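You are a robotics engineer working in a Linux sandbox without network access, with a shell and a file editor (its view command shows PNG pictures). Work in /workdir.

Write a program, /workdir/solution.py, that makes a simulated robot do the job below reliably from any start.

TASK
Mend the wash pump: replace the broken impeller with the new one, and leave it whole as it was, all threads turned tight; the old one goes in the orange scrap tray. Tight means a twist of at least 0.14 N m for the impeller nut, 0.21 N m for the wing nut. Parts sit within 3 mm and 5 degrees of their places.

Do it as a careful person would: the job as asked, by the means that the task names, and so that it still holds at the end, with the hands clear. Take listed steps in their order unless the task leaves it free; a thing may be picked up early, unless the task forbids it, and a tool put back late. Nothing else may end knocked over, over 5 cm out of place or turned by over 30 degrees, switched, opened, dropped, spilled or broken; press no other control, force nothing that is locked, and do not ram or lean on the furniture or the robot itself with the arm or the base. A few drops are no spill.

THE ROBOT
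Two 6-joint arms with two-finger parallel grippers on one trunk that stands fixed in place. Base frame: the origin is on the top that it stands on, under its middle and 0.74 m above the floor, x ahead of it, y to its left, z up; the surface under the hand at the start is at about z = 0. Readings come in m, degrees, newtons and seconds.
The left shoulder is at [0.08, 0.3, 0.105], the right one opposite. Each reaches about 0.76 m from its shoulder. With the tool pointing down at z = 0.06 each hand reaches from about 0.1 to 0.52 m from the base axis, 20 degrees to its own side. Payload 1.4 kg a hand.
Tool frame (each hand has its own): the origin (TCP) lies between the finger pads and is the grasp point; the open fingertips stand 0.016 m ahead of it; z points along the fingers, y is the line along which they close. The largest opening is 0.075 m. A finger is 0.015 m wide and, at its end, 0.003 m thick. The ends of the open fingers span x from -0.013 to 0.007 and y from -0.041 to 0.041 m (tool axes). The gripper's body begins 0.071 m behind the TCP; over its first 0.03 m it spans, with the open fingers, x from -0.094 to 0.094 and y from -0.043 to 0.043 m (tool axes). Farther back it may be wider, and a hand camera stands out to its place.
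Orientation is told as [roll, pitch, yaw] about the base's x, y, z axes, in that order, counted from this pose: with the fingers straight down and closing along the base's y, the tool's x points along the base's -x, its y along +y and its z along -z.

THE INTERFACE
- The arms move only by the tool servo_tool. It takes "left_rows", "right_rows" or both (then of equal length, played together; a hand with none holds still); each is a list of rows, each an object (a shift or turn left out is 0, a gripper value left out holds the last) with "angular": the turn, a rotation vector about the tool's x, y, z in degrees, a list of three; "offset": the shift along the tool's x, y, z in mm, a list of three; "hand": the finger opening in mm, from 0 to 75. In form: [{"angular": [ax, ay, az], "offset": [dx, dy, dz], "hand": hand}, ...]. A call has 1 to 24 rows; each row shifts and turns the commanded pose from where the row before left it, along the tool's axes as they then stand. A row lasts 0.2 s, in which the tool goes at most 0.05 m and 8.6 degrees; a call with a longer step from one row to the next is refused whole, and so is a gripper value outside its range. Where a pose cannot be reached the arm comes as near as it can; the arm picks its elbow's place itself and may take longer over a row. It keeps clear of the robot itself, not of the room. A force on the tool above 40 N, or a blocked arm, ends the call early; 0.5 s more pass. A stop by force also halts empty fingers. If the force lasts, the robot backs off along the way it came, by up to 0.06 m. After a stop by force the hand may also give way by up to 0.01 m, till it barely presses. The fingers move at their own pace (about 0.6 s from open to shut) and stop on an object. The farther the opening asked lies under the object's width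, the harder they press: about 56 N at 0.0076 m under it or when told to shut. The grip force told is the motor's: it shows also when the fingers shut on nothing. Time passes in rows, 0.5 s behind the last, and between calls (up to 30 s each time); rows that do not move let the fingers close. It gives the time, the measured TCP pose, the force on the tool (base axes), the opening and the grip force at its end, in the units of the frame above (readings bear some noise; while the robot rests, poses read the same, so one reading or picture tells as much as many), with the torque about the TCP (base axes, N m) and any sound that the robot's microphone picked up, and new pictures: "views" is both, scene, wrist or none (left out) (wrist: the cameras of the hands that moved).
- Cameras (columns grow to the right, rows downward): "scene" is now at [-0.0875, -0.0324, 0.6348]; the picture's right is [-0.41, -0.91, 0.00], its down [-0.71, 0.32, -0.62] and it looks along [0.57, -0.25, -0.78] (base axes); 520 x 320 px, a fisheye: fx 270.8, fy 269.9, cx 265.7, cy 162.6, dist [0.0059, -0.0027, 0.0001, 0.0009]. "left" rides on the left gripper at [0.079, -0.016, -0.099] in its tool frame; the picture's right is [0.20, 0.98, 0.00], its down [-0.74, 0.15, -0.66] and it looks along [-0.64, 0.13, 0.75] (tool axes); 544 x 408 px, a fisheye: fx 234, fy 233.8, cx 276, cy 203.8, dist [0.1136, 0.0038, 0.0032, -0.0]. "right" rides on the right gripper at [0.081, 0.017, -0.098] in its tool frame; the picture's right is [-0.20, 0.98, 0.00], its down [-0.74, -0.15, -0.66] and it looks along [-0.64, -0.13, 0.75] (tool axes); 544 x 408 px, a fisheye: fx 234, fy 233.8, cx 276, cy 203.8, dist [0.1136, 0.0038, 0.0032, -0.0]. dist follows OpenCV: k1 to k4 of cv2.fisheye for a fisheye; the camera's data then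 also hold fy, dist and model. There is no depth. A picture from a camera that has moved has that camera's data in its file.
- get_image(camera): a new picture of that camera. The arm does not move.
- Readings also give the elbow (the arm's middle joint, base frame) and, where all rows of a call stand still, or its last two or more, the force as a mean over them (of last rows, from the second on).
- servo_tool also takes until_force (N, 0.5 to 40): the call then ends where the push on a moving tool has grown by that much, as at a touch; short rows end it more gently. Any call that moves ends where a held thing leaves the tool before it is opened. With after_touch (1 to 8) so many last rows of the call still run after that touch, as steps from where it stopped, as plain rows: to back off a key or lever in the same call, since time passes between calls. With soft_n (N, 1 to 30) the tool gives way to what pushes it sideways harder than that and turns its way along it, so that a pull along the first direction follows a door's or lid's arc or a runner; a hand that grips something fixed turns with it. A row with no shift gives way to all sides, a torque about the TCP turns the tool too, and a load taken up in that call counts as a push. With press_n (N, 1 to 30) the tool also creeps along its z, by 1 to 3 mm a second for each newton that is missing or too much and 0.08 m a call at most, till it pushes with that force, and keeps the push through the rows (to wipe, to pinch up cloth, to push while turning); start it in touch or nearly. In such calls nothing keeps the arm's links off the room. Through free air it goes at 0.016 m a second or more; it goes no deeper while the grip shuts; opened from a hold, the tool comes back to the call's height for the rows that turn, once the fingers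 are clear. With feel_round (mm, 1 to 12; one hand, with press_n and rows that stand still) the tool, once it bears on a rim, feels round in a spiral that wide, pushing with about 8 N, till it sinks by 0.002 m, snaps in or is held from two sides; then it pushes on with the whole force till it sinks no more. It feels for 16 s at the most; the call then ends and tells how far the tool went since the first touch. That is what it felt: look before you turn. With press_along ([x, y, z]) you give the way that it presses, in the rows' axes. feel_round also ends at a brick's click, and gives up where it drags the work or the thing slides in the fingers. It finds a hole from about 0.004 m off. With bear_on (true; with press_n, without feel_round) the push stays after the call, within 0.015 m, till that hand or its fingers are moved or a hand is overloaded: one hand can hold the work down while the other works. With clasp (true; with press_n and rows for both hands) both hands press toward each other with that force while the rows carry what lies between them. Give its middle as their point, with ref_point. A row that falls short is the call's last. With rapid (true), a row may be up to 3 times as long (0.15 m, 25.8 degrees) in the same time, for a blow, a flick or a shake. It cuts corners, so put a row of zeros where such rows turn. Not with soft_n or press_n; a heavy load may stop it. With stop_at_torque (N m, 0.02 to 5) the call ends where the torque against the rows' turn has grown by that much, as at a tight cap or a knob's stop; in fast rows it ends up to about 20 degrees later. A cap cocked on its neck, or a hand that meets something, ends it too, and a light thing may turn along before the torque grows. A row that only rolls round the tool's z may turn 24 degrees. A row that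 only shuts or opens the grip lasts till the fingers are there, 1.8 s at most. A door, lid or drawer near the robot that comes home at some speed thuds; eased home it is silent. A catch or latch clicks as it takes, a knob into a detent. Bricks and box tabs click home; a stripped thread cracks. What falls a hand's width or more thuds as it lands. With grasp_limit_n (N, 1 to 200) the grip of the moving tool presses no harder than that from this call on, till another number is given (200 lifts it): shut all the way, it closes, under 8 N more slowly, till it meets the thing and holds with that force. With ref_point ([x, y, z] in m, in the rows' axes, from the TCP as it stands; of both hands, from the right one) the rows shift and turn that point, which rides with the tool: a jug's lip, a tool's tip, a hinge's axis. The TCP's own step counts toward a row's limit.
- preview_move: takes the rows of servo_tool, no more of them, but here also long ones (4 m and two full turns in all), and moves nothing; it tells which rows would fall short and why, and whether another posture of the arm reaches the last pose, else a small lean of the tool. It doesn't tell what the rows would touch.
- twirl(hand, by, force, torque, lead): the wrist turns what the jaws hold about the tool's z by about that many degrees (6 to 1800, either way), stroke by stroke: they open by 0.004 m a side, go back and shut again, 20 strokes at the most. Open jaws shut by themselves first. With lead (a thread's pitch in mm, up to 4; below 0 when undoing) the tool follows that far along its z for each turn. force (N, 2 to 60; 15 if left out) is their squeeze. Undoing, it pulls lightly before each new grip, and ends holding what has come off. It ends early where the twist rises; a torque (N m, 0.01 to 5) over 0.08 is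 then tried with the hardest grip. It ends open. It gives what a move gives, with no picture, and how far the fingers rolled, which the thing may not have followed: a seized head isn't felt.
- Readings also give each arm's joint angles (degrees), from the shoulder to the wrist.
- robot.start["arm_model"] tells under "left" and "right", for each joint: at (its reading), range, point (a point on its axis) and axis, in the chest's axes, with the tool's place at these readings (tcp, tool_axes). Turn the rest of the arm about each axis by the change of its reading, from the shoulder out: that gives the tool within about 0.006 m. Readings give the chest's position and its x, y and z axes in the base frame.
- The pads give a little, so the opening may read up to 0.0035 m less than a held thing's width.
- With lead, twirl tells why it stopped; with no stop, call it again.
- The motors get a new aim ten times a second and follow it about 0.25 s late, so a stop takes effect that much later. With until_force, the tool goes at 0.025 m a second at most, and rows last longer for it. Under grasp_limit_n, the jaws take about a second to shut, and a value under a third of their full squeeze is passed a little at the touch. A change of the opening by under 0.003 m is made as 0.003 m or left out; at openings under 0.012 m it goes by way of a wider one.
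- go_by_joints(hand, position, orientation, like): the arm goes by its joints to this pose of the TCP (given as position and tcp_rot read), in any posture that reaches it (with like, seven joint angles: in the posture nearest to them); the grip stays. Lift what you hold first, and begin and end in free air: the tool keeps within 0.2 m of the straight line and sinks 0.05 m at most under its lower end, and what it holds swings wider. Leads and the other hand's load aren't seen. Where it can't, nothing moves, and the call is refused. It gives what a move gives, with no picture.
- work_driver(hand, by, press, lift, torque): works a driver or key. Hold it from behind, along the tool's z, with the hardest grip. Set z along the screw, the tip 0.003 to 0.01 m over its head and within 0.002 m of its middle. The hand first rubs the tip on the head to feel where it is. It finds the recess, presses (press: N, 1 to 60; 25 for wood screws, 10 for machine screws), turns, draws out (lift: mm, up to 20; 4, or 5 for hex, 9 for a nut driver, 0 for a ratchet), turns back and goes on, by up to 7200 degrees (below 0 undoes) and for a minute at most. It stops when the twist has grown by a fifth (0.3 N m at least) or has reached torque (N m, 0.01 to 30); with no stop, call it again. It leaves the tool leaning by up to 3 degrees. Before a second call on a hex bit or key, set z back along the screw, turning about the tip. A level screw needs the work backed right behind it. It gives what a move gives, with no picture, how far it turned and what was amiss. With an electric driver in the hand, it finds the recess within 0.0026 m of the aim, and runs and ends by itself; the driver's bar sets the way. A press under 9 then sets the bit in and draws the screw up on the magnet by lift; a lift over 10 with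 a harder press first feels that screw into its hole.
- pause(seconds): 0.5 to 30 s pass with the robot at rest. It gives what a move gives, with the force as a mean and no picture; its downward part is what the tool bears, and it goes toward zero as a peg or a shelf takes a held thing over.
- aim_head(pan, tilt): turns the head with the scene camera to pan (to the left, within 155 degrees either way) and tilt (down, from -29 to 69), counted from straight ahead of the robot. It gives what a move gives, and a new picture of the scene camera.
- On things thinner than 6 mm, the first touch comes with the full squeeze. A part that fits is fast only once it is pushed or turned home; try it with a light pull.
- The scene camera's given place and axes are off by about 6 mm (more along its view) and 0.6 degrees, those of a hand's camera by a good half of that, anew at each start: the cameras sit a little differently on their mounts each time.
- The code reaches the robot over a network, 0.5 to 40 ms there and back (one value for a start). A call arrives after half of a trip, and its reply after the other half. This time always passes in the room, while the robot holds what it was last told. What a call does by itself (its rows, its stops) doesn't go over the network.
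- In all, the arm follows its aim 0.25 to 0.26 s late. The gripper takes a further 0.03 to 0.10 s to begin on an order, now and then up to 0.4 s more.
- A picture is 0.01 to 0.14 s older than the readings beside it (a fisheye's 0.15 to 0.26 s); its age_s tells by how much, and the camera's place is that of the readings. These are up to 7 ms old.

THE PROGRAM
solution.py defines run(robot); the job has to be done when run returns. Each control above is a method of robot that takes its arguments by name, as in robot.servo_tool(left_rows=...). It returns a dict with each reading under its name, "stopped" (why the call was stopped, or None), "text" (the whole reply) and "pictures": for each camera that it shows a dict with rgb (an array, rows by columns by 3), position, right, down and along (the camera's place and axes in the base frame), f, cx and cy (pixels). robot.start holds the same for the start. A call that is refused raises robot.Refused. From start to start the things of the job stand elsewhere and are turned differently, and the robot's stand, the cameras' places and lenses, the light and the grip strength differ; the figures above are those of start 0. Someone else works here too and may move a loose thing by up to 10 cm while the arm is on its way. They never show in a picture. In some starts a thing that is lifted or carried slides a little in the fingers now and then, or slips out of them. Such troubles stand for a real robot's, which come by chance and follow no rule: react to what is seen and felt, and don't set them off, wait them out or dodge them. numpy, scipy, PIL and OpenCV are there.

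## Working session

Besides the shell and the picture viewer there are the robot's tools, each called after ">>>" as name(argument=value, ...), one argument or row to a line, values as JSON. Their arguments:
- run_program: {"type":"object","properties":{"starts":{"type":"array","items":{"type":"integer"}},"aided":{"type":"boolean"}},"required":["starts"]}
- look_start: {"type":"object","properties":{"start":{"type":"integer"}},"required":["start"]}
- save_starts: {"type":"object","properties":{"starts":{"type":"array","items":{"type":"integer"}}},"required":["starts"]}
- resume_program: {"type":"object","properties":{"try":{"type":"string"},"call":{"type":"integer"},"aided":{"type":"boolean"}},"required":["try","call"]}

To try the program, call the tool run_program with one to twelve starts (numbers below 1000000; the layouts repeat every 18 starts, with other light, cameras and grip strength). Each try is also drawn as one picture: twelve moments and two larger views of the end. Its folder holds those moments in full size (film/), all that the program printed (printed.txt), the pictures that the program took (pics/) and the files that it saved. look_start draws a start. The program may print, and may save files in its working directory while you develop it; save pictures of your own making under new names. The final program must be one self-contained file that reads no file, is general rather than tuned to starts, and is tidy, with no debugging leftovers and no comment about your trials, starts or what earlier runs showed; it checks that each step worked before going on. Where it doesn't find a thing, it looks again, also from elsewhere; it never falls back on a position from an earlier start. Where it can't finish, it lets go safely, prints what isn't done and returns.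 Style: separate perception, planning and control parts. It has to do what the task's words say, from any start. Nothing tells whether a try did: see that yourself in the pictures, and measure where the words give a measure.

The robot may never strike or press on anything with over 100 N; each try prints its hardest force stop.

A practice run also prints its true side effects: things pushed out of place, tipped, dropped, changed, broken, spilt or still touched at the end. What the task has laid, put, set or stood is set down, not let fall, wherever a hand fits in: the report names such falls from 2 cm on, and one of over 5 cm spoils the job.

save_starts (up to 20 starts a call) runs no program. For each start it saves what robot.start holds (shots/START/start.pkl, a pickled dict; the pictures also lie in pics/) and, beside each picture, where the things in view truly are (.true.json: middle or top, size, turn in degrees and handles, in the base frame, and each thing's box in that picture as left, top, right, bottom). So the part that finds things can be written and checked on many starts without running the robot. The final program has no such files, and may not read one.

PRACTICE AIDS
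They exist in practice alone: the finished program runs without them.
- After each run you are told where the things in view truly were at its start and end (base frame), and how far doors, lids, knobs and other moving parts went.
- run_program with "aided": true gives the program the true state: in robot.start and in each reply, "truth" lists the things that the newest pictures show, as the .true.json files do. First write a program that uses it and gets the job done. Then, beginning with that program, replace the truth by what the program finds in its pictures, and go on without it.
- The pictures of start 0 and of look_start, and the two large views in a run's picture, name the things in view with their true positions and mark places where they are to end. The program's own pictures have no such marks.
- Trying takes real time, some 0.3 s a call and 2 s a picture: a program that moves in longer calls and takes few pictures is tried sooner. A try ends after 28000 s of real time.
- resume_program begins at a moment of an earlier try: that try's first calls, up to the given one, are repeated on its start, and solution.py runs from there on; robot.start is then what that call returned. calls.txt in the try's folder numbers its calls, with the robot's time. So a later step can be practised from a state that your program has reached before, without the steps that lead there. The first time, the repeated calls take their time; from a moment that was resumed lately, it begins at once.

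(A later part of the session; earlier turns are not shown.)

```bash
cd /workdir && cat src/a_geometry.py src/b_shapes.py src/c_parts.py
```

```text
from dataclasses import dataclass
from functools import cached_property, lru_cache, partial
from itertools import islice

import cv2
import numpy as np
from scipy.spatial import ConvexHull
from scipy.spatial.transform import Rotation

# ======================================================================================
# Geometry. Lengths are mm, angles degrees, poses 4 x 4 matrices.
# ======================================================================================

UP = np.array([0.0, 0.0, 1.0])
TOOL_DOWN = np.diag([-1.0, 1.0, -1.0])


def turn(vector):
    return cv2.Rodrigues(np.radians(np.asarray(vector, float)))[0]


def turn_vector(matrix):
    return Rotation.from_matrix(matrix).as_rotvec(degrees=True)


def squared(matrix):
    """The rotation nearest to a matrix of rounded axes."""
    left, _, right = np.linalg.svd(matrix)
    return left @ right


def pose(position=(0, 0, 0), axes=np.eye(3)):
    result = np.eye(4)
    result[:3, :3], result[:3, 3] = axes, position
    return result


def upright(x, y, z, yaw=0.0):
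    return pose((x, y, z), turn((0, 0, yaw)))


def inverse(T):
    return pose(-T[:3, :3].T @ T[:3, 3], T[:3, :3].T)


def carry(T, points):
    return np.asarray(points, float) @ T[:3, :3].T + T[:3, 3]


def nudge(step):
    """The pose that shifts by step[:3] and turns by step[3:]."""
    return pose(step[:3], turn(step[3:6]))


def step_of(T):
    return np.r_[T[:3, 3], turn_vector(T[:3, :3])]


def shifted(T, shift):
    return pose(shift) @ T


def raised(T, height):
    return shifted(T, height * UP)


def turned(T, vector, about):
    """T turned by a rotation vector about a point, both in the outer frame."""
    axes = turn(vector)
    return pose(about - axes @ about, axes) @ T


def between(A, B, share):
    """The pose so far along the straight way from A to B."""
    swing = turn_vector(A[:3, :3].T @ B[:3, :3])
    return pose(A[:3, 3] + share * (B[:3, 3] - A[:3, 3]), A[:3, :3] @ turn(share * swing))


def gap(A, B):
    """The distance and the angle between two poses."""
    step = step_of(inverse(A) @ B)
    return np.linalg.norm(step[:3]), np.linalg.norm(step[3:])


def adjoint(T):
    """Maps a small step in the inner frame of T to the same step in its outer frame."""
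    result = np.zeros((6, 6))
    result[:3, :3] = result[3:, 3:] = T[:3, :3]
    result[:3, 3:] = np.radians(np.cross(T[:3, 3], T[:3, :3].T).T)
    return result


def spread(sigmas, frame=np.eye(4)):
    """The covariance, in the outer frame, of independent errors in the axes of `frame`."""
    scaled = adjoint(frame) * np.asarray(sigmas, float)
    return scaled @ scaled.T


def heading(vector):
    return np.degrees(np.arctan2(vector[1], vector[0]))


def direction(angle):
    return np.array([np.cos(np.radians(angle)), np.sin(np.radians(angle)), 0.0])


def yaw_of(T):
    return heading(T[:3, 0])


def tilt_of(T):
    return np.degrees(np.arccos(np.clip(T[2, 2], -1, 1)))


def wrap(angle, period=360.0):
    return (angle + period / 2) % period - period / 2


def flat_distance(a, b):
    return np.hypot(a[0] - b[0], a[1] - b[1])


# ======================================================================================
# Perception: shapes. A shape has edges to be looked for and solids that hide edges.
# ======================================================================================

class Tube:
    """A round solid along the z of `frame`, with or without a bore."""

    def __init__(self, frame, radius, low, high, bore=0.0):
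        self.frame, self.radius, self.low, self.high, self.bore = frame, radius, low, high, bore

    def moved(self, T):
        return Tube(T @ self.frame, self.radius, self.low, self.high, self.bore)

    def hides(self, points, eye):
        back = inverse(self.frame)
        start = carry(back, points)
        ray = carry(back, eye) - start
        length = np.linalg.norm(ray, axis=1)
        ray /= length[:, None]
        rise = np.where(np.abs(ray[:, 2]) < 1e-9, 1e-9, ray[:, 2])
        ends = (self.low - start[:, 2]) / rise, (self.high - start[:, 2]) / rise
        near, far = np.maximum(np.minimum(*ends), 0), np.minimum(np.maximum(*ends), length)
        a = (ray[:, :2] ** 2).sum(1) + 1e-12
        b = (start[:, :2] * ray[:, :2]).sum(1)
        c = (start[:, :2] ** 2).sum(1)

        def inside(radius):
            root = np.sqrt(np.maximum(b * b - a * (c - radius ** 2), 0))
            return np.maximum(np.minimum((root - b) / a, far) - np.maximum((-root - b) / a, near), 0)

        return inside(self.radius - 0.15) - (inside(self.bore + 0.15) if self.bore else 0) > 0.3

    def distance(self, points):
        local = carry(inverse(self.frame), points)
        radial = np.hypot(local[:, 0], local[:, 1])
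        out = np.maximum(radial - self.radius, self.bore - radial if self.bore else -np.inf)
        over = np.maximum(local[:, 2] - self.high, self.low - local[:, 2])
        return np.hypot(np.maximum(out, 0), np.maximum(over, 0)) + np.minimum(np.maximum(out, over), 0)


class Block:
    """A convex solid, given by its faces as rows of outward normal and offset."""

    def __init__(self, faces):
        self.faces = faces

    @classmethod
    def around(cls, corners, margin=0.0):
        return cls(np.unique(ConvexHull(corners).equations.round(6), axis=0) - [0, 0, 0, margin])

    def moved(self, T):
        return Block(self.faces @ inverse(T))

    def hides(self, points, eye):
        start = points @ self.faces[:, :3].T + self.faces[:, 3] + 0.15
        rate = (eye - points) @ self.faces[:, :3].T
        rate = np.where(np.abs(rate) < 1e-9, 1e-9, rate)
        cross = -start / rate
        near = np.where(rate < 0, cross, 0).max(1)
        far = np.where(rate > 0, cross, 1).min(1)
        return (far - near) * np.linalg.norm(eye - points, axis=1) > 0.3

    def distance(self, points):
        return (points @ self.faces[:, :3].T + self.faces[:, 3]).max(1)


def box_corners(xs, ys, zs):
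    return np.array([(x, y, z) for x in xs for y in ys for z in zs], float)


class Shape:
    """Each edge point is a row: place, tangent, sign and bulge.

    The sign is +1 where the edge's left side (a ring's inside) is the brighter, 0 where either may be.
    An edge with a bulge is a flank of a round bar of that radius, so it shifts with the point of view.
    """

    def __init__(self):
        self.edges, self.solids = np.zeros((0, 8)), []

    def curve(self, points, tangents, sign=0, bulge=0.0):
        rows = np.c_[points, np.broadcast_to(tangents, points.shape), np.full(len(points), sign)]
        for side in ((-1, 1) if bulge else (0,)):
            self.edges = np.vstack([self.edges, np.c_[rows, np.full(len(points), side * bulge)]])
        return self

    def ring(self, radius, z, count, sign=0, bulge=0.0, frame=np.eye(4)):
        angles = np.linspace(0, 2 * np.pi, count, endpoint=False)
        cos, sin, flat = np.cos(angles), np.sin(angles), np.zeros(count)
        points = carry(frame, np.c_[radius * cos, radius * sin, flat + z])
        return self.curve(points, np.c_[-sin, cos, flat] @ frame[:3, :3].T, sign, bulge)

    def line(self, a, b, count, sign=0, bulge=0.0):
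        a, b = np.asarray(a, float), np.asarray(b, float)
        points = a + (b - a) * ((np.arange(count) + 0.5) / count)[:, None]
        return self.curve(points, (b - a) / np.linalg.norm(b - a), sign, bulge)

    def outline(self, corners, count, sign=0):
        for a, b in zip(corners, np.roll(corners, -1, axis=0)):
            self.line(a, b, count, sign)
        return self

    def tube(self, radius, low, high, count=0, bore=0.0, frame=np.eye(4)):
        """A round solid; with a count, its two flanks are edges too."""
        self.solids.append(Tube(frame, radius, low, high, bore))
        return self.line(*carry(frame, [low * UP, high * UP]), count, bulge=radius) if count else self

    def block(self, corners, margin=0.0):
        self.solids.append(Block.around(corners, margin))
        return self

    def add(self, other, T=np.eye(4), edges=True):
        self.solids += [solid.moved(T) for solid in other.solids]
        if edges:
            rows = np.c_[carry(T, other.edges[:, :3]), other.edges[:, 3:6] @ T[:3, :3].T, other.edges[:, 6:]]
            self.edges = np.vstack([self.edges, rows])
        return self

    def edges_from(self, eye):
        points, tangents, bulge = self.edges[:, :3], self.edges[:, 3:6], self.edges[:, 7:]
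        aside = np.cross(tangents, eye - points)
        distance = np.linalg.norm(aside, axis=1, keepdims=True) + 1e-9
        aside /= distance
        facing = np.minimum(np.abs(bulge) / distance, 1)
        flanks = np.abs(bulge) * facing * np.cross(aside, tangents) + bulge * np.sqrt(1 - facing ** 2) * aside
        return np.c_[points + flanks, self.edges[:, 3:7]]

    def hides(self, points, eye):
        hidden = np.zeros(len(points), bool)
        for solid in self.solids:
            hidden |= solid.hides(points, eye)
        return hidden

    def distance(self, points):
        return np.min([solid.distance(points) for solid in self.solids] + [np.full(len(points), 1e3)], axis=0)


# ======================================================================================
# Perception: the parts, each in a frame under the middle of its foot
# ======================================================================================

BOARD = 8.0           # the parts board's top, above the robot's base
TRAY_FLOOR = 4.0      # above the tray's foot
PLATE = 66.0          # this and the heights below are above the motor's foot
IMPELLER_SEAT = 70.0
CAP_SEAT = 83.0
SHAFT_TOP = 94.0
WING_SEAT = 102.0
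STUD_TOP = 113.0
THREAD = 6.0          # a nut leaves its thread this far above its seat; the pitch is 1 mm
WING_LAG = 18.0       # fingers on a wing nut's hub bear on its wings when turned this far from them
STUDS = [60.0 * direction(angle) for angle in (0, 125, -125)]


def motor_shape():
    shape = Shape().ring(72, 64.8, 90).ring(72, 59.6, 60).tube(71.6, 59.9, 64.5).ring(40.55, 69.3, 48, bulge=1.4)
    shape.block(box_corners((-60, 60), (-60, 60), (0, 3))).block(box_corners((-40, 40), (-55, 55), (0, 55)))
    for stud in map(pose, STUDS):
        shape.tube(2.64, 68, 101, 8, frame=stud).tube(3.1, 102, 108, 2, frame=stud)
        shape.tube(2.1, 108.5, STUD_TOP, 2, frame=stud).ring(1.95, 113.4, 8, frame=stud)
    return shape.tube(3.1, PLATE, SHAFT_TOP)


def housing_shape():
    shape = Shape().ring(47.08, 36.3, 72).tube(47, 0, 36, 5)
    shape.ring(18.76, 60, 48, -1).ring(22.55, 60.25, 40).tube(22.2, 36, 55, 3, bore=18.8).tube(22, 55, 60, bore=18.8)
    spout = pose((0, 0, 18.4), turn((0, -90, 0)))
    shape.tube(13, 47, 74, 8, frame=spout).tube(13.5, 74, 81.4, frame=spout).ring(12.45, 81.7, 20, frame=spout)
    for stud in map(pose, STUDS):
        shape.tube(8.65, 0, 36, 5, frame=stud).ring(8.6, 36.3, 16, 1, frame=stud)
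    return shape


def guide_ring_shape():
    shape = Shape().ring(38.07, 21.4, 72).tube(37.8, 0, 21.2, 3, bore=13.6)
    return shape.ring(17.47, 34.25, 40).tube(17.3, 21.2, 34, 2, bore=13.6).ring(13.34, 34, 32, -1)


def impeller_shape():
    shape = Shape().ring(25.5, 1.4, 60, bulge=1.8).tube(26.5, 0, 2.9)
    return shape.ring(8.06, 13, 24, 1).tube(7.9, 0, 12.8).ring(4.1, 12.9, 20, -1)


def cap_shape():
    shape = Shape().ring(11, -0.2, 30).ring(11.06, 13.6, 36).ring(9.85, 15.3, 30)
    return shape.tube(11.05, 0.6, 13.4, 5).tube(9.3, 0, 15)


def wing_nut_shape():
    wing = Shape().outline(np.array([(11, -1.8, 20.3), (16.1, -1.8, 19.15), (16.1, 1.8, 19.15), (11, 1.8, 20.3)]), 3)
    for y in (-1.8, 1.8):
        wing.line((6.9, y, 13.2), (11, y, 20.3), 4).line((12.8, y, 6.8), (16.1, y, 19.15), 3)
    wing.block([(x, y, z) for x, z in ((6, 4), (6, 10.5), (11.3, 19.7), (15.6, 18.7), (11.8, 5)) for y in (-1.7, 1.7)])
    hub = Shape().ring(7.45, 13.2, 20).ring(3.1, 12.6, 10, -1).ring(7.55, 0.4, 20).tube(7.3, 0.3, 12.7)
    return hub.add(wing).add(wing, upright(0, 0, 0, 180))


def tray_shape():
    shape = Shape().block(box_corners((-53, 53), (-53, 53), (0, TRAY_FLOOR - 0.5)))
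    wall = Shape().line((55, -44, 21), (55, 44, 21), 16).line((54.4, -44, 1), (54.4, 44, 1), 16)
    wall.line((52.3, -44, 21), (52.3, 44, 21), 6).block(box_corners((52.5, 54.2), (-52, 52), (1.5, 20.5)))
    for yaw in (0, 90, 180, 270):
        shape.add(wall, upright(0, 0, 0, yaw))
    return shape


@dataclass(frozen=True, eq=False)
class Kind:
    """What a part looks like and how it is held."""

    name: str
    shape: Shape
    radius: float            # of the room it needs on the board
    height: float
    period: float            # the turn after which it looks the same; 0 if it is round
    face: tuple              # radius and height of a ring on its top, where its colour is judged
    warmth: tuple            # the range of log(red / blue) there
    tips: float = 0.0        # how far above its foot the fingertips hold it
    width: float = 0.0       # the opening that is read when it is held
    gape: float = 0.0        # the opening with which the fingers come
    entry: float = 0.0       # how far above its seat it begins to be guided
    tight: float = 0.0       # the torque from which it is tight; 0 if it has no thread


MOTOR = Kind('motor', motor_shape(), 86, STUD_TOP, 360, (52, PLATE), (-0.6, 0.8))
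TRAY = Kind('scrap tray', tray_shape(), 78, 22, 90, (42, TRAY_FLOOR), (0.42, 9))
HOUSING = Kind('housing', housing_shape(), 82, 60, 360, (35, 36), (-0.5, 0.7), 40, 43.9, 70, STUD_TOP - PLATE)
GUIDE_RING = Kind('guide ring', guide_ring_shape(), 38, 34, 0, (28, 22), (-9, -0.05), 25.5, 33.5, 58, 16)
OLD_IMPELLER = Kind('old impeller', impeller_shape(), 27, 13, 0, (19, 4), (0.2, 9), 0.6, 52.9, 70, 24)
NEW_IMPELLER = Kind('new impeller', impeller_shape(), 27, 13, 0, (19, 4), (-0.5, 0.45), 0.6, 52.9, 70, 24)
CAP = Kind('impeller nut', cap_shape(), 11, 15, 0, (6, 15), (0.2, 9), 3, 21, 44, 11, 0.14)
WING_NUT = Kind('wing nut', wing_nut_shape(), 16, 20, 180, (5.5, 13), (-0.7, 0.9), 3.5, 13.4, 42, 11, 0.21)


def finger_edges(opening, eye):
    """The edges of the two fingers that a hand camera at `eye` sees against the background."""
    shape = Shape()
    for side in (-1, 1):
        def at(z, width, x=None):
            return (5.39 + 0.0071 * (16 - z) if x is None else x), side * (opening / 2 + width), z

        if side * eye[1] > 0:
            outer = at(14, 3.02), at(-12.95, 7.32), at(-50, 22.03)
        else:
            outer = at(14, 2.69), at(-12.18, 7.62), at(-44, 21.21)
        shape.line(*outer[:2], 10).line(*outer[1:], 16).line(at(16, 0.8, 4.47), at(16, 1.2, 4.47), 2)
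        if side * eye[1] < opening / 2 - 3:
            shape.line(at(4, 0.92, -20.5), at(-31, 0.92, -40.8), 20)
        elif side * eye[1] > opening / 2 + 3:
            shape.line(at(9, 0.92), at(-35, 0.92), 20)
    return shape


def gripper_pieces(opening, camera_side):
    """The corners of convex pieces that together hold the gripper, in the tool's frame."""
    knuckle = [(6, 0, -12), (6, 7.6, -12), (-31, 0, -12), (-31, 7.6, -12)]
    tip = [(x, width, 16) for x in (5.5, -13) for width in (0, 3)]
    root = [(7, 0, -66), (7, 25, -66), (7, 24, -50), (-75, 0, -60), (-75, 24, -60)]
    fingers = [np.array([(x, side * (opening / 2 + width), z) for x, width, z in knuckle + end], float)
               for side in (-1, 1) for end in (tip, root)]
    body = box_corners((-94, 8), (-52, 52), (-58, -150))
    rail = box_corners((-70, 8), (-68 * camera_side, 86 * camera_side), (-75, -150))
    camera = box_corners((8, 98), (-8 * camera_side, 48 * camera_side), (-82, -135))
    return fingers + [body, rail, camera]


@lru_cache(maxsize=None)
def gripper_screen(opening):
    """What the gripper hides from its own camera."""
    shape = Shape()
    for piece in gripper_pieces(opening, 1)[:5]:
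        shape.block(piece, 2.0)
    return shape
```

```bash
cd /workdir && cat src/d_vision.py src/e_belief.py
```

```text
# ======================================================================================
# Perception: pictures, and fitting shapes to them
# ======================================================================================

def camera_pose(picture):
    axes = squared(np.array([picture[key] for key in ('right', 'down', 'along')], float).T)
    return pose(np.array(picture['position']) * 1000, axes)


class View:
    """A fisheye picture, the frame of its camera, and the solids of the robot that stand before it."""

    def __init__(self, picture, camera, screen):
        self.camera, self.screen = camera, screen
        self.focal = np.array([picture['f'], picture.get('fy', picture['f'])])
        self.centre = np.array([picture['cx'], picture['cy']])
        self.warp = np.r_[np.array(picture.get('dist', np.zeros(4)))[::-1], 1.0]
        self.rgb = np.asarray(picture['rgb'])[..., :3]
        self.smooth = cv2.GaussianBlur(self.rgb.astype(np.float32), (0, 0), 0.7)
        self.size = np.array(self.rgb.shape[1::-1])

    def project(self, points):
        """Pixels of points in the camera's frame."""
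        radial = np.hypot(points[..., 0], points[..., 1]) + 1e-12
        angle = np.arctan2(radial, points[..., 2])
        scale = angle * np.polyval(self.warp, angle ** 2) / radial
        return points[..., :2] * scale[..., None] * self.focal + self.centre

    def shows(self, points, screen, margin=5):
        """Which points in the camera's frame are in the picture and not behind the screen."""
        pixels = self.project(points)
        inside = ((pixels > margin) & (pixels < self.size - 1 - margin)).all(-1)
        inside &= np.linalg.norm(pixels - self.centre, axis=-1) < 0.515 * self.size[0]
        inside[inside] = ~screen.hides(points[inside], np.zeros(3))
        return inside

    def colours(self, pixels):
        pixels = np.asarray(pixels, np.float32)
        grid = pixels.reshape(len(pixels), -1, 2)
        values = cv2.remap(self.smooth, grid[..., 0], grid[..., 1], cv2.INTER_LINEAR,
                           borderMode=cv2.BORDER_REPLICATE)
        return values.reshape(pixels.shape[:-1] + (3,))

    def tints(self, points):
        """How warm and how green the picture is at points in the camera's frame."""
        red, green, blue = np.log(self.colours(self.project(points)) + 4).T
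        return red - blue, green - np.maximum(red, blue)

    @cached_property
    def strength(self):
        """For each of eight normal directions, a map of how clear an edge is near each pixel."""
        level = cv2.GaussianBlur(self.smooth.mean(2), (0, 0), 2)[..., None] + 30
        across = cv2.Sobel(self.smooth, cv2.CV_32F, 1, 0, scale=0.125) / level
        down = cv2.Sobel(self.smooth, cv2.CV_32F, 0, 1, scale=0.125) / level
        xx, xy, yy = (np.einsum('ijk,ijk->ij', a, b) for a, b in ((across, across), (across, down), (down, down)))
        total = xx + yy + 1e-9
        maps = []
        for angle in np.arange(8) * np.pi / 8:
            cos, sin = float(np.cos(angle)), float(np.sin(angle))
            share = (xx * cos * cos + 2 * xy * cos * sin + yy * sin * sin) / total
            clear = cv2.GaussianBlur(share * share * share * total / (total + 0.06 ** 2), (0, 0), 1.2)
            maps.append(np.pad(clear, Fitter.WIDEST))
        return np.array(maps)


@dataclass
class Fit:
    """A shape's pose in the camera's frame, with the share of its visible edges that were found."""

    T: np.ndarray
    support: float
    count: int
    information: np.ndarray


class Fitter:
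    """Lays a shape's edges on a picture's. Poses are in the camera's frame."""

    NOISE = 0.6
    FAINTEST = 0.03
    WIDEST = 90

    def __init__(self, view, shape, screen, guess, covariance):
        self.view, self.shape, self.screen = view, shape, screen
        self.guess, self.covariance, self.prior = guess, covariance, np.linalg.inv(covariance)

    def visible(self, T):
        eye = inverse(T)[:3, 3]
        edges = self.shape.edges_from(eye)
        edges = edges[self.view.shows(carry(T, edges[:, :3]), self.screen)]
        return edges[~self.shape.hides(edges[:, :3], eye)]

    def lay(self, edges, T):
        """The edges' pixels and normals."""
        pixels = self.view.project(carry(T, edges[:, :3]))
        along = self.view.project(carry(T, edges[:, :3] + 0.2 * edges[:, 3:6])) - pixels
        along /= np.linalg.norm(along, axis=1)[:, None] + 1e-12
        return pixels, np.c_[along[:, 1], -along[:, 0]]

    def cells(self, edges, T):
        """Where the edges lie in the view's maps of strength."""
        pixels, normals = self.lay(edges, T)
        columns, rows = np.round(pixels).astype(int).T + self.WIDEST
        return np.round(np.arctan2(normals[:, 1], normals[:, 0]) * 8 / np.pi).astype(int) % 8, rows, columns

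    def rates(self, edges, T):
        """How each edge's pixel moves with each of the six parts of a step."""
        pixels = self.view.project(carry(T, edges[:, :3]))
        moved = np.array([carry(T @ nudge(step), edges[:, :3]) for step in 0.01 * np.eye(6)])
        return (self.view.project(moved) - pixels).transpose(1, 2, 0) / 0.01

    def search(self, pixels, normals, signs, reach):
        """How far along each normal the clearest edge lies, and how clear it is."""
        steps = np.arange(-reach - 1.5, reach + 1.51, 0.5)
        along = normals[:, ::-1] * [-1, 1]
        line = pixels[:, None] + steps[None, :, None] * normals[:, None]
        profile = sum(self.view.colours(line + side * along[:, None]) for side in (-1.2, 0, 1.2)) / 3
        slope = profile[:, 4:] - profile[:, :-4]
        slope = slope / (2 * profile.mean((1, 2))[:, None, None] + 60)
        size = np.linalg.norm(slope, axis=2)
        size = np.where(slope.sum(2) * signs[:, None] < 0, 0, size)
        steps = steps[3:-3]
        before, here, after = size[:, :-2], size[:, 1:-1], size[:, 2:]
        peaks = np.where((here >= before) & (here >= after), here, 0)
        best = np.argmax(np.sqrt(peaks) * np.exp(-0.5 * (steps / reach) ** 2), axis=1)
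        a, b, c, peak = (values[np.arange(len(pixels)), best] for values in (before, here, after, peaks))
        offset = steps[best] + 0.25 * np.clip((a - c) / (a - 2 * b + c - 1e-9), -1, 1)
        return offset, np.where(peak > self.FAINTEST, peak / (peak + 0.04), 0)

    def refine(self, T, reaches=(3, 2, 1.5, 1.5)):
        support, edges, information = 0.0, [], np.zeros((6, 6))
        for number, reach in enumerate(reaches):
            if number % 2 == 0:
                edges = self.visible(T)
            if len(edges) < 8:
                return Fit(T, 0.0, 0, information)
            pixels, normals = self.lay(edges, T)
            offset, clear = self.search(pixels, normals, edges[:, 6], reach)
            slope = np.einsum('nij,ni->nj', self.rates(edges, T), normals)
            astray = step_of(inverse(self.guess) @ T)
            step = np.zeros(6)
            for width in (reach, reach / 2, reach / 3.5, reach / 3.5):
                weight = clear / (1 + ((offset - slope @ step) / width) ** 2) ** 2 / self.NOISE ** 2
                information = slope.T @ (slope * weight[:, None])
                step = np.linalg.solve(information + self.prior, slope.T @ (weight * offset) - self.prior @ astray)
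            T = T @ nudge(step)
            support = np.mean(np.minimum(clear / 0.7, 1) * np.exp(-0.5 * ((offset - slope @ step) / 0.6) ** 2))
        return Fit(T, support, len(edges), information)

    def starts(self, number):
        """Scores and poses that put the shape where the picture has edges like its own."""
        edges = self.visible(self.guess)
        if len(edges) < 8:
            return []
        mean_rate = self.rates(edges, self.guess).mean(0)
        wander = mean_rate @ self.covariance @ mean_rate.T + np.eye(2)
        reach = np.minimum(3 * np.sqrt(np.diag(wander)) + 2, self.WIDEST).astype(int)
        score = np.zeros(2 * reach[::-1] + 1, np.float32)
        for index, v, u in zip(*self.cells(edges, self.guess)):
            score += self.view.strength[index, v - reach[1]:v + reach[1] + 1, u - reach[0]:u + reach[0] + 1]
        rows, columns = np.nonzero(score >= cv2.dilate(score, np.ones((5, 5))))
        gain = self.covariance @ mean_rate.T @ np.linalg.inv(wander)
        return [(score[rows[i], columns[i]] / (len(edges) + 10), self.guess @ nudge(gain @ ([columns[i], rows[i]] - reach)))
                for i in np.argsort(-score[rows, columns])[:number]]

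    def turn_scores(self, T, period):
        """How well the edges meet the picture's as the shape turns about its axis in steps of five degrees."""
        scores = []
        for yaw in np.arange(0, period, 5):
            candidate = T @ upright(0, 0, 0, yaw)
            edges = self.visible(candidate)
            scores.append(self.view.strength[self.cells(edges, candidate)].sum() / (len(edges) + 10))
        return np.array(scores)

    def merit(self, fit):
        astray = step_of(inverse(self.guess) @ fit.T)
        return fit.support - 0.004 * astray @ self.prior @ astray

    def best(self, number=3):
        fits = [self.refine(T, (5, 4, 3, 2, 1.5, 1.5)) for _, T in self.starts(number)]
        fit, wander = max([self.refine(self.guess)] + fits, key=self.merit), np.sqrt(self.covariance[5, 5])
        turns = wander * np.array([-1.8, -0.9, 0.9, 1.8]) if wander > 1.5 else []
        return max([fit] + [self.refine(fit.T @ upright(0, 0, 0, yaw)) for yaw in turns], key=self.merit)


# ======================================================================================
# Perception: one Kalman filter over the arms' errors and the places of all things
# ======================================================================================

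class Belief:
    """The joint covariance of the small errors of all frames."""

    SHAPE_NOISE = spread((0.15, 0.15, 0.15, 0.08, 0.08, 0.12))

    def __init__(self):
        self.covariance = np.zeros((0, 0))
        self.members = []

    def enrol(self, member, size):
        start = len(self.covariance)
        self.covariance = np.pad(self.covariance, (0, size))
        self.members.append(member)
        return slice(start, start + size)

    def remap(self, slot, matrix):
        """The errors in the slot become the matrix times what they were."""
        self.covariance[slot, :] = matrix @ self.covariance[slot, :]
        self.covariance[:, slot] = self.covariance[:, slot] @ matrix.T

    def loosen(self, slot, covariance):
        self.covariance[slot, slot] += covariance

    def relation(self, frame, observer):
        """A frame's pose in the observer's frame, and how that changes with the errors."""
        T, rates = frame.locate()
        origin, origin_rates = observer.locate()
        return inverse(origin) @ T, adjoint(inverse(T)) @ (rates - origin_rates)

    def expect(self, frame, observer):
        T, rates = self.relation(frame, observer)
        return T, rates @ self.covariance @ rates.T + self.SHAPE_NOISE

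    def absorb(self, frame, observer, fit):
        """Takes in a fit that was made with `expect` as its prior."""
        T, rates = self.relation(frame, observer)
        link = self.covariance @ rates.T
        prior = rates @ link + self.SHAPE_NOISE
        gain = link @ np.linalg.inv(prior)
        target = fit.T
        change = np.zeros(len(link))
        for _ in range(2):
            step = gain @ (step_of(inverse(T) @ target) + rates @ change) - change
            change += step
            for member in self.members:
                member.correct(step[member.slot])
            T = self.relation(frame, observer)[0]
        shrink = np.linalg.solve(np.eye(6) + fit.information @ prior, fit.information)
        self.covariance -= link @ shrink @ link.T
        self.covariance = (self.covariance + self.covariance.T) / 2


class Frame:
    """A pose within a parent frame, or within the base frame if there is no parent."""

    def __init__(self, belief, parent=None, T=np.eye(4), sigmas=np.zeros(6)):
        self.belief, self.slot = belief, belief.enrol(self, 6)
        self.put(parent, T, sigmas)

    def put(self, parent, T, sigmas):
        self.parent, self.T = parent, T
        self.belief.remap(self.slot, np.zeros((6, 6)))
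        self.loosen(sigmas)

    def loosen(self, sigmas):
        self.belief.loosen(self.slot, spread(sigmas))

    def displace(self, step):
        """The frame moves by a known step in its own axes."""
        self.T = self.T @ step
        self.belief.remap(self.slot, adjoint(inverse(step)))

    def hand_over(self, parent, sigmas):
        """From now on the frame rides with another parent; it stays where it is."""
        T, rates = self.belief.relation(self, parent or Origin(self.belief))
        change = np.eye(rates.shape[1])
        change[self.slot] = rates
        self.belief.covariance = change @ self.belief.covariance @ change.T
        self.parent, self.T = parent, T
        self.loosen(sigmas)

    def correct(self, step):
        self.T = self.T @ nudge(step)

    def locate(self):
        origin, rates = (self.parent or Origin(self.belief)).locate()
        T = origin @ self.T
        rates[:, self.slot] += adjoint(T)
        return T, rates

    @property
    def place(self):
        return self.parent.place @ self.T if self.parent else self.T

    @property
    def position(self):
        return self.place[:3, 3]


class Origin:
    def __init__(self, belief):
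        self.size = len(belief.covariance)

    def locate(self):
        return np.eye(4), np.zeros((6, self.size))


class Chain:
    """An arm's kinematics, from the model that the robot gives."""

    def __init__(self, model, chest):
        self.joints = [i for i, axis in enumerate(model['axis']) if np.linalg.norm(axis) > 0.5]
        self.rest, self.limits, axes, points = (
            np.array(model[key], float)[self.joints] for key in ('at', 'range', 'axis', 'point'))
        self.axes = axes / np.linalg.norm(axes, axis=1)[:, None] @ chest[:3, :3].T
        self.points = carry(chest, points * 1000)
        self.tool = chest @ pose(np.array(model['tcp']) * 1000, squared(np.array(model['tool_axes']).T))

    def forward(self, angles):
        """The tool's pose, and its step in the base frame for one degree of each joint."""
        axes, origin, rates = np.eye(3), np.zeros(3), np.empty((6, 6))
        for number, (axis, point, angle) in enumerate(zip(self.axes, self.points, angles - self.rest)):
            rates[:3, number], rates[3:, number] = origin + axes @ point, axes @ axis
            axes = axes @ turn(axis * angle)
            origin = rates[:3, number] - axes @ point
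        rates[:3] = np.radians(np.cross(rates[:3].T, rates[3:].T).T)
        return pose(origin, axes) @ self.tool, rates

    def bearing(self, point):
        return heading(point - self.points[0])

    def seed(self, T):
        """Joint angles that face the pose, with the elbow up."""
        wrist = carry(T @ inverse(self.tool), self.points[-1])
        bearing = self.bearing(wrist) - self.bearing(self.points[-1])
        roll = wrap(heading((T @ inverse(self.tool))[:3, 0]) - bearing)
        return self.rest + np.array([bearing * self.axes[0, 2], 0, 0, 0, 0, roll * self.axes[-1, 2]])

    def solve(self, T, angles=None):
        angles = self.seed(T) if angles is None else np.array(angles)
        for _ in range(25):
            now, rates = self.forward(angles)
            miss = step_of(inverse(now) @ T)
            if np.abs(miss).max() < 0.005:
                return angles
            step = np.linalg.solve(adjoint(inverse(now)) @ rates + 1e-7 * np.eye(6), miss)
            angles = angles + step * min(1, 25 / np.abs(step).max())
        return None

    def slack(self, angles):
        """How far the joints are from their nearest limit."""
        if angles is None:
            return -90.0
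        return min((angles - self.limits[:, 0]).min(), (self.limits[:, 1] - angles).min())


class ToolFrame:
    """Where the tool truly is: the arm's base is off its place, and each joint off its reading, with some play."""

    STAND = np.array([3.5, 3.5, 4.5, 0.6, 0.6, 0.1])
    OFFSET = np.array([0.7, 0.8, 0.8, 2.5, 2.5, 2.5])
    PLAY = np.array([0.05, 0.05, 0.06, 0.10, 0.10, 0.10])
    PLAY_SPAN = 12.0

    def __init__(self, belief, chain, camera_side):
        self.belief, self.chain, self.camera_side, self.slot = belief, chain, camera_side, belief.enrol(self, 18)
        self.play = slice(self.slot.stop - 6, self.slot.stop)
        self.stand, self.errors, self.angles = np.eye(4), np.zeros(12), chain.rest
        at_rest = adjoint(pose(chain.tool[:3, 3]))
        link = np.diag(np.r_[self.STAND, self.OFFSET, self.PLAY])
        link[:3, 6:12] = -np.linalg.solve(at_rest, chain.forward(chain.rest)[1])[:3] * self.OFFSET
        link[:6] = np.hstack([at_rest @ link[:6, :6], link[:6, 6:]])
        belief.loosen(self.slot, link @ link.T)

    @property
    def bias(self):
        return self.errors[:6] + self.errors[6:]

    def read(self, T):
        """Takes the tool's pose as read; the play fades as the joints move."""
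        angles = self.chain.solve(T, self.angles)
        if angles is None or self.chain.slack(angles) < -3:
            angles = self.chain.solve(T)
        moved = np.abs(angles - self.angles)
        kept = np.exp(-np.hypot(moved, 0.3 * moved.max()) / self.PLAY_SPAN)
        self.belief.remap(self.play, np.diag(kept))
        self.belief.loosen(self.play, np.diag(self.PLAY ** 2 * (1 - kept ** 2)))
        self.errors[6:] *= kept
        self.angles = angles

    def strain(self):
        """A force on the tool has come or gone, and the arm bends by more than it reads."""
        self.belief.loosen(self.play, np.diag((4 * self.PLAY) ** 2))

    def correct(self, step):
        self.stand = self.stand @ nudge(step[:6])
        self.errors += step[6:]

    def locate(self):
        T, joint_rates = self.chain.forward(self.angles + self.bias)
        rates = np.zeros((6, len(self.belief.covariance)))
        rates[:, self.slot] = adjoint(self.stand) @ np.hstack([np.eye(6), joint_rates, joint_rates])
        return self.stand @ T, rates

    def place_at(self, angles):
        """Where the tool truly is at some joint readings."""
        return self.stand @ self.chain.forward(angles + self.bias)[0]

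    @property
    def place(self):
        return self.place_at(self.angles)

    def angles_for(self, T, near=None):
        """The joint readings at which the tool is truly at T, or None."""
        angles = self.chain.solve(inverse(self.stand) @ T, None if near is None else near + self.bias)
        return None if angles is None else angles - self.bias

    def slack(self, T):
        return self.chain.slack(self.angles_for(T))
```

```bash
cd /workdir && cat src/f_world.py src/g_planning.py
```

```text
# ======================================================================================
# Perception: the things of the job, how they are followed and how they are found
# ======================================================================================

NEAR_LIMIT, FAR_LIMIT = 80, 490      # the work is done between these distances ahead of the robot


class Thing(Frame):
    """A thing stands in the base frame, or rides on the pump or in a hand."""

    def __init__(self, belief, kind, seat=None):
        super().__init__(belief)
        self.kind, self.seat = kind, seat
        self.lost = True
        self.landmark = False     # whether its edges count in fitting what it rides on
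        self.unwound = 0.0        # of a nut on the pump: the turns from its seat
        self.askew = False        # of a nut on the pump: whether it has to come off again

    @property
    def held(self):
        return isinstance(self.parent, ToolFrame)

    @property
    def mishap(self):
        """The covariance of a slide in the fingers, or of a small push."""
        if self.held:
            return self.in_fingers((2.5, 0.3, 2.5, 1.5, 6, 3))
        if self.kind is MOTOR:
            return spread((4, 4, 0.3, 0.2, 0.2, 2))
        return spread((5, 5, 2, 2, 2, 6))

    def take(self, tool):
        """The fingers have shut on it, which has set it square and midway between them."""
        T = inverse(tool.place) @ self.place
        T = turned(T, (np.degrees(np.arcsin(T[1, 2])) * -1, 0, 0), carry(T, self.kind.tips * UP))
        self.put(tool, shifted(T, (0, -carry(T, self.kind.tips * UP)[1], 0)), np.zeros(6))
        self.belief.loosen(self.slot, self.in_fingers((0.7, 0.2, 0.7, 0.8, 1.5, 5 if self.kind is WING_NUT else 1)))
        self.landmark = self.askew = False

    def in_fingers(self, sigmas):
        """The covariance of errors along and about the axes of the tool that holds it."""
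        return spread(sigmas, inverse(self.T) @ pose((0, 0, 10)))

    def stand(self):
        """The hand has let it go on something level."""
        self.hand_over(None, (0.5, 0.5, 0.5, 0, 0, 2))
        self.displace(inverse(self.T) @ upright(*self.position, yaw_of(self.T)))
        self.belief.remap(self.slot, np.diag([1.0, 1, 1, 0, 0, 1]))
        self.loosen((0, 0, 0, 0.5, 0.5, 0))


class World:
    SURE = 0.42           # the support from which a fit is believed where the thing was expected
    SURER = 0.5           # the same for a thing that was searched for
    GREEN = 0.06

    def __init__(self):
        self.belief = Belief()
        self.pump, self.tray = Thing(self.belief, MOTOR), Thing(self.belief, TRAY)
        self.housing = Thing(self.belief, HOUSING, pose(PLATE * UP))
        self.ring = Thing(self.belief, GUIDE_RING, pose(PLATE * UP))
        self.cap = Thing(self.belief, CAP, pose(CAP_SEAT * UP))
        self.old = Thing(self.belief, OLD_IMPELLER, pose(IMPELLER_SEAT * UP))
        self.new = Thing(self.belief, NEW_IMPELLER, pose(IMPELLER_SEAT * UP))
        self.nuts = [Thing(self.belief, WING_NUT, pose(stud + WING_SEAT * UP)) for stud in STUDS]
        fitted = [self.housing, self.ring, self.cap, self.old] + self.nuts
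        self.things = [self.pump, self.tray, self.new] + fitted
        for part in fitted:
            part.put(self.pump, part.seat, (0.1, 0.1, 0.1, 0.1, 0.1, 0.1))
            part.lost, part.landmark = False, part.kind is not WING_NUT
        self.cells = np.array([(x, y, BOARD) for x in range(NEAR_LIMIT, FAR_LIMIT, 5) for y in range(-640, 641, 5)])
        self.bare = np.zeros(len(self.cells), bool)

    def others(self, thing=None):
        """The things, apart from one and what rides on it, whose places are known."""
        return [other for other in self.things if other is not thing and not other.lost
                and not (other.parent is self.pump and (thing is self.pump or self.pump.lost))]

    def off_seat(self, part):
        """A part's pose in the frame of its seat."""
        return inverse(self.pump.place @ part.seat) @ part.place

    def is_scrapped(self):
        """Whether the old impeller lies in the tray."""
        offset = carry(inverse(self.tray.place), self.old.position)
        return self.old.parent is None and np.abs(offset[:2]).max() < 32 and offset[2] < TRAY_FLOOR + 8

    def looks(self, thing):
        shape = Shape().add(thing.kind.shape)
        for rider in self.things:
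            if rider.parent is thing and not rider.lost:
                shape.add(rider.kind.shape, rider.T, rider.landmark)
        return shape

    def screen(self, view, thing=None):
        """All that may hide a thing, in the camera's frame."""
        screen, back = Shape().add(view.screen), inverse(view.camera.place)
        for other in self.others(thing):
            screen.add(other.kind.shape, back @ other.place, False)
        return screen

    def colour_share(self, view, kind, T, screen):
        """How much of a thing's top has its colour; a half if too little of it shows."""
        radius, height = kind.face
        points = carry(T, [radius * direction(angle) + height * UP for angle in range(0, 360, 15)])
        points = points[view.shows(points, screen)]
        if len(points) < 5:
            return 0.5
        warmth, greenness = view.tints(points)
        return np.mean((kind.warmth[0] < warmth) & (warmth < kind.warmth[1]) & (greenness < self.GREEN))

    def see_fingers(self, view, tool, opening):
        """Corrects the place of a hand's camera by the fingers; tells whether they were found."""
        T, covariance = self.belief.expect(tool, view.camera)
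        fit = Fitter(view, finger_edges(opening, inverse(T)[:3, 3]), Shape(), T, covariance).best(5)
        if fit.support > self.SURE:
            self.belief.absorb(tool, view.camera, fit)
        return fit.support > self.SURE

    def see(self, view, thing):
        """Corrects the belief by a picture; tells whether the thing is about where it was expected."""
        shape, screen = self.looks(thing), self.screen(view, thing)
        T, covariance = self.belief.expect(thing, view.camera)
        fit = Fitter(view, shape, screen, T, covariance).best()
        upset = Fitter(view, shape, screen, T, covariance + thing.mishap).best()
        moved = upset.support > max(fit.support + 0.1, self.SURE)
        fit = upset if moved else fit
        if fit.support < self.SURE or self.colour_share(view, thing.kind, fit.T, screen) < 0.5:
            return False
        if moved:
            self.belief.loosen(thing.slot, thing.mishap)
        self.belief.absorb(thing, view.camera, fit)
        return True

    def turn_scores(self, view, thing):
        """How well the picture agrees with each turn of a thing about its axis, in steps of five degrees."""
        T, covariance = self.belief.expect(thing, view.camera)
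        return Fitter(view, thing.kind.shape, self.screen(view, thing), T, covariance).turn_scores(T, thing.kind.period)

    def fit_freely(self, view, thing, screen, T):
        """The best fit near a pose, with the thing turned in any way about its axis."""
        shape, covariance = self.looks(thing), spread((5, 5, 5, 4, 4, 6))
        fitter = Fitter(view, shape, screen, T, covariance)
        fit = fitter.refine(T, (5, 4, 3, 2, 1.5, 1.5))
        if not thing.kind.period:
            return fit
        scores = fitter.turn_scores(fit.T, thing.kind.period)
        peaks = np.where((scores >= np.roll(scores, 1)) & (scores >= np.roll(scores, -1)), scores, 0)
        guesses = [fit.T @ upright(0, 0, 0, 5 * index) for index in np.argsort(-peaks)[:3]]
        fits = [Fitter(view, shape, screen, guess, covariance).refine(guess) for guess in guesses]
        return max([fit] + fits, key=lambda each: each.support)

    def leads(self, view, thing, screen, centre, reach, floor):
        """Poses on a level near a point where the picture has edges like the thing's, the likeliest first."""
        shape, back, tile = self.looks(thing), inverse(view.camera.place), spread((9, 9, 0.5, 0.3, 0.3, 0.3))
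        offsets = 45.0 * np.arange(-int(reach / 45), int(reach / 45) + 1)
        spots = [centre[:2] + (x, y) for x in offsets for y in offsets if np.hypot(x, y) <= reach + 20]
        guesses = [back @ upright(x, y, floor) for x, y in spots if NEAR_LIMIT < x < FAR_LIMIT]
        if thing.kind is TRAY:
            guesses = [T @ upright(0, 0, 0, yaw) for T in guesses if self.colour_share(view, TRAY, T, screen) > 0.5
                       for yaw in range(0, 90, 10)]
        leads = [lead for T in guesses for lead in Fitter(view, shape, screen, T, tile).starts(2)]
        taken = [other.position for other in self.others(thing) if other not in (self.pump, self.tray)]
        for _, T in sorted(leads, key=lambda lead: -lead[0]):
            position = carry(view.camera.place, T[:3, 3])
            if all(np.linalg.norm(position - other) > 8 for other in taken):
                taken.append(position)
                if self.colour_share(view, thing.kind, T, screen) > 0.55:
                    yield T

    def search(self, view, thing, centre, reach, floor=BOARD):
        """Looks for a thing that stands on a level anywhere near a point; tells whether it is there."""
        screen = self.screen(view, thing)
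        fits = [self.fit_freely(view, thing, screen, T)
                for T in islice(self.leads(view, thing, screen, centre, reach, floor), 5)]
        fits = [fit for fit in fits if fit.support > self.SURER and fit.count > 0.35 * len(thing.kind.shape.edges)
                and self.colour_share(view, thing.kind, fit.T, screen) > 0.75]
        if not fits:
            return False
        T = max(fits, key=lambda fit: fit.support).T
        place = view.camera.place @ T
        rocking = {MOTOR: 0.15, TRAY: 1.5}.get(thing.kind, 5)
        thing.put(None, upright(*place[:2, 3], floor, yaw_of(place)), (30, 30, 0.3 + rocking / 2, rocking, rocking, 10))
        thing.lost = False
        fitter = Fitter(view, self.looks(thing), screen, *self.belief.expect(thing, view.camera))
        self.belief.absorb(thing, view.camera, fitter.refine(T))
        return True

    def search_pump(self, view, part):
        """Looks for a lost part on its seat, then lying on the pump; tells whether it is there."""
        was, height = part.place, np.clip(part.unwound, 0, THREAD)
        part.put(self.pump, raised(part.seat, height), (0.7, 0.7, 1.5, 1, 1, 1))
        part.landmark = False
        if part.kind is WING_NUT:
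            part.displace(upright(0, 0, 0, 5 * np.argmax(self.turn_scores(view, part))))
        elif part.kind is GUIDE_RING:
            part.displace(upright(0, 0, 0, yaw_of(inverse(part.place) @ was)))
        if self.see(view, part) and np.hypot(*self.off_seat(part)[:2, 3]) < 3:
            part.lost = False
            return True
        part.put(None, was, np.ones(6))
        floors = [PLATE] + [WING_SEAT] * (self.housing.parent is self.pump and not self.housing.lost)
        return any(self.search(view, part, self.pump.position, 70, self.pump.position[2] + floor) for floor in floors)

    def map_board(self, view, within=None):
        """Notes which cells of the board the picture shows bare."""
        chosen = np.nonzero(np.ones(len(self.cells)) if within is None else within)[0]
        back, screen = inverse(view.camera.place), self.screen(view)
        for angle in (0, 90, 180, 270):
            chosen = chosen[view.shows(carry(back, self.cells[chosen] + 6 * direction(angle)), screen)]
        if len(chosen):
            warmth, greenness = view.tints(carry(back, self.cells[chosen]))
            self.bare[chosen] = (greenness > self.GREEN) & (warmth > -0.2)

    def is_bare(self, points, margin):
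        """Whether the board is bare under some points and a little way round them."""
        low, high = points.min(0)[:2] - margin, points.max(0)[:2] + margin
        under = ((self.cells[:, :2] >= low) & (self.cells[:, :2] <= high)).all(1)
        return low[0] > NEAR_LIMIT and self.bare[under].mean() > 0.985


# ======================================================================================
# Planning: how parts are held, where they are put, and ways that keep the gripper clear
# ======================================================================================

def down(position, yaw):
    """The tool pointing straight down, with its camera looking towards `yaw`."""
    return pose(position, turn((0, 0, yaw)) @ TOOL_DOWN)


def tool_yaw(T):
    return heading(T[:3, 1]) - 90


def hold_of(kind, yaw, pitch):
    """The tool's pose in the frame of a part that it holds, pitched about the line of closing."""
    T = down((kind.tips + 16) * UP, yaw)
    T = turned(T, -pitch * T[:3, 1], (kind.tips + 6) * UP)
    return raised(T, kind.tips - carry(T, [(7, 0, 16), (-13, 0, 16)])[:, 2].min())


def within_reach(tool, T, slack=3.0, most=55.0):
    """T with the fingers leaning away from the arm's base as far as the wrist needs it, or None."""
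    axis, fingertips, lean = direction(tool.chain.bearing(T[:3, 3]) - 90), carry(T, (0, 0, 10)), 0.0
    while lean <= most:
        candidate = turned(T, lean * axis, fingertips)
        lack = slack - tool.slack(candidate)
        if lack <= 0:
            return candidate
        lean += min(0.2 + lack / 2, 4)
    return None


def skin(corners, spacing):
    """Points all over the convex hull of some corners."""
    points = []
    for triangle in corners[ConvexHull(corners).simplices]:
        count = int(np.linalg.norm(triangle - np.roll(triangle, 1, 0), axis=1).max() / spacing) + 1
        shares = np.array([(a, b, count - a - b) for a in range(count + 1) for b in range(count + 1 - a)])
        points.append(shares @ triangle / count)
    points = np.vstack([corners] + points)
    return points[np.unique(np.round(points / (0.7 * spacing)), axis=0, return_index=True)[1]]


@lru_cache(maxsize=None)
def gripper_points(opening, camera_side):
    spacings = (5, 9, 5, 9, 16, 18, 16)
    return np.vstack([skin(*pair) for pair in zip(gripper_pieces(opening, camera_side), spacings)])


@lru_cache(maxsize=None)
def part_points(kind):
    rims = [carry(solid.frame, [solid.radius * direction(angle) + z * UP
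                                for angle in range(0, 360, 20) for z in (solid.low, solid.high)])
            for solid in kind.shape.solids if isinstance(solid, Tube)]
    return np.vstack(rims + [kind.shape.edges[:, :3]])


def clearance(points, T, obstacles):
    return obstacles.distance(carry(T, points)).min()


class Planner:
    PITCHES = (0, 2, 4, 6, 8, 11, 14, 18, 22, 26, 30)
    MARGIN = 14.0
    PUMP_BERTH = 185.0    # from the pump's axis to a parked part, so that the gripper's body clears the pump

    def __init__(self, world, tools):
        self.world, self.tools = world, tools
        beyond = [(x, y, z) for x, z in ((FAR_LIMIT, 0), (FAR_LIMIT + 110, 270), (900, 270), (900, 0)) for y in (-900, 900)]
        self.room = Shape().block(beyond).tube(50, -50, 100).tube(38, 0, 700, frame=pose(axes=turn((0, -10, 0))))
        for tool in tools:
            self.room.tube(62, -50, 150, frame=pose(tool.chain.points[0] * (1, 1, 0)))

    def obstacles(self, without=None):
        shape = Shape().add(self.room)
        for thing in self.world.others(without):
            if not thing.held:
                shape.add(thing.kind.shape, thing.place, False)
        return shape

    def nearest_tools(self, point):
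        return sorted(self.tools, key=lambda tool: flat_distance(tool.chain.points[0], point))

    def route(self, tool, start, goal, points):
        """Joint angles that lead up, across and down with the points clear of everything, or None."""
        first, last = tool.angles_for(start, tool.angles), tool.angles_for(goal)
        if tool.chain.slack(last) < 0:
            return None
        obstacles = self.obstacles()
        ends = [(T[:3, 3], clearance(points, T, obstacles) - 2) for T in (start, goal)]

        def is_clear(a, b):
            for share in np.linspace(0, 1, int(np.abs(b - a).max() / 3) + 3)[1:]:
                T = tool.place_at(a + (b - a) * share)
                needed = min([self.MARGIN] + [room + 0.25 * flat_distance(end, T[:3, 3]) for end, room in ends])
                if clearance(points, T, obstacles) < needed:
                    return False
            return True

        def above(T, height):
            lifts = np.linspace(0, height - T[2, 3], int(np.ceil((height - T[2, 3] - 5) / 54)) + 1)[1:]
            poses = [within_reach(tool, raised(T, lift)) for lift in lifts]
            return [None if each is None else tool.angles_for(each) for each in poses]

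        if flat_distance(start[:3, 3], goal[:3, 3]) < 30 and is_clear(first, last):
            return [last]
        lowest = max(start[2, 3], goal[2, 3], BOARD + 45 + start[2, 3] - carry(start, points)[:, 2].min())
        for height in lowest + np.arange(0, 200, 25):
            waypoints = above(start, height) + above(goal, height)[::-1] + [last]
            if all(angles is not None for angles in waypoints) and all(map(is_clear, [first] + waypoints, waypoints)):
                return waypoints
        return None

    def awkwardness(self, tool, kind, T, lift, obstacles):
        """The cost of taking or leaving a part with the tool at T; infinite where that cannot be done."""
        if tool.slack(raised(T, lift)) < 1.5 or tool.slack(T) < 1.5:
            return np.inf
        points = gripper_points(int(kind.gape), tool.camera_side)
        room = clearance(points[points[:, 2] < 8], T, obstacles)
        twist = abs(wrap(tool_yaw(T) - tool.chain.bearing(T[:3, 3])))
        return twist / 30 + max(0, 16 - room) + 40 * abs(T[2, 1]) if room > 2 else np.inf

    def handiest(self, tool, part, hold, places, lift):
        """The cost and the best of some places for a part that is held so, or None."""
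        obstacles = self.obstacles(part)
        options = [(self.awkwardness(tool, part.kind, place @ hold, lift, obstacles), place) for place in places]
        cost, place = min(options, key=lambda option: option[0])
        return place if cost < np.inf else None

    def turned_ways(self, tool, hold, place):
        """A place turned about its axis so that the tool faces in various ways."""
        ahead = tool.chain.bearing(place[:3, 3]) - tool_yaw(place @ hold)
        return [place @ upright(0, 0, 0, ahead + twist) for twist in range(-90, 91, 30)]

    def on_pump(self, tool, part, hold):
        """The part's place on the pump, if the tool can bring it there."""
        seat, lift = self.world.pump.place @ part.seat, part.kind.entry + 4
        if part.kind.tight:
            ways = self.turned_ways(tool, hold, seat)
            return ways[-1] if min(tool.slack(raised(way @ hold, lift)) for way in ways[2:5]) > 0.5 else None
        keeps_its_turn = part.kind in (HOUSING, GUIDE_RING)
        return self.handiest(tool, part, hold, [seat] if keeps_its_turn else self.turned_ways(tool, hold, seat), lift)

    def spinning_hold(self, tool, nut):
        """The most upright hold with which a tool can turn a nut on the pump, or None."""
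        holds = (hold_of(nut.kind, 0, pitch) for pitch in self.PITCHES)
        return next((hold for hold in holds if self.on_pump(tool, nut, hold) is not None), None)

    def in_tray(self, tool, part, hold):
        floor = upright(*self.world.tray.position + TRAY_FLOOR * UP)
        return self.handiest(tool, part, hold, self.turned_ways(tool, hold, floor), 10)

    def on_board(self, tool, part, hold):
        """A free place on the board: large parts stay near the pump, small ones go to the far edge."""
        world, kind = self.world, part.kind
        spots = world.cells[world.bare & (world.cells[:, :2] % 15 == 5).all(1)]
        away = np.hypot(*(spots - world.pump.position)[:, :2].T)
        reach = np.hypot(*(spots - tool.chain.points[0])[:, :2].T)
        order = np.argsort(away + 3 * np.maximum(reach - 350, 0) - (2 * spots[:, 0] if kind.radius < 20 else 0))
        order = order[((away > self.PUMP_BERTH - 0.3 * kind.radius) & (reach > 175) & (reach < 470))[order]]
        obstacles, tried = self.obstacles(part), []
        for spot in spots[order]:
            if obstacles.distance([spot + 5 * UP])[0] < min(kind.radius, 50) + 28:
                continue
            if any(flat_distance(spot, other) < 30 for other in tried):
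                continue
            ways = [upright(*spot, yaw_of(part.place))] if kind is HOUSING else self.turned_ways(tool, hold, pose(spot))
            if self.has_room(part, ways[0], obstacles, 18):
                place = self.handiest(tool, part, hold, ways, 10)
                tried.append(spot)
                if place is not None or len(tried) == 5:
                    return place
        return None

    def has_room(self, part, place, obstacles, margin):
        rim = [part.kind.radius * direction(angle) for angle in range(0, 360, 15)]
        points = carry(place, part_points(HOUSING) if part.kind is HOUSING else rim)
        return self.world.is_bare(points, margin) and obstacles.distance(points).min() > margin + 6

    def grasp(self, part, destination):
        """A tool and a hold with which a part can be taken and brought to its destination, or None."""
        kind, obstacles = part.kind, self.obstacles(part)
        seated = part.parent is self.world.pump
        for pitch in self.PITCHES:
            for tool in self.nearest_tools(part.position):
                ahead = tool.chain.bearing(part.position) - yaw_of(part.place)
                yaws = (-WING_LAG, 180 - WING_LAG) if kind is WING_NUT else ahead + np.arange(-105, 106, 15)
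                holds = [hold_of(kind, yaw, pitch) for yaw in yaws]
                if seated and kind.tight:
                    holds = holds[:1] if self.on_pump(tool, part, holds[0]) is not None else []
                else:
                    lift = kind.entry + 4 if seated else 10
                    costs = [self.awkwardness(tool, kind, part.place @ hold, lift, obstacles) for hold in holds]
                    holds = [holds[index] for index in np.argsort(costs) if costs[index] < np.inf]
                for hold in holds[:len(holds) if kind in (HOUSING, GUIDE_RING) and not seated else 1]:
                    if destination(tool, part, hold) is not None:
                        return tool, hold
        return None
```

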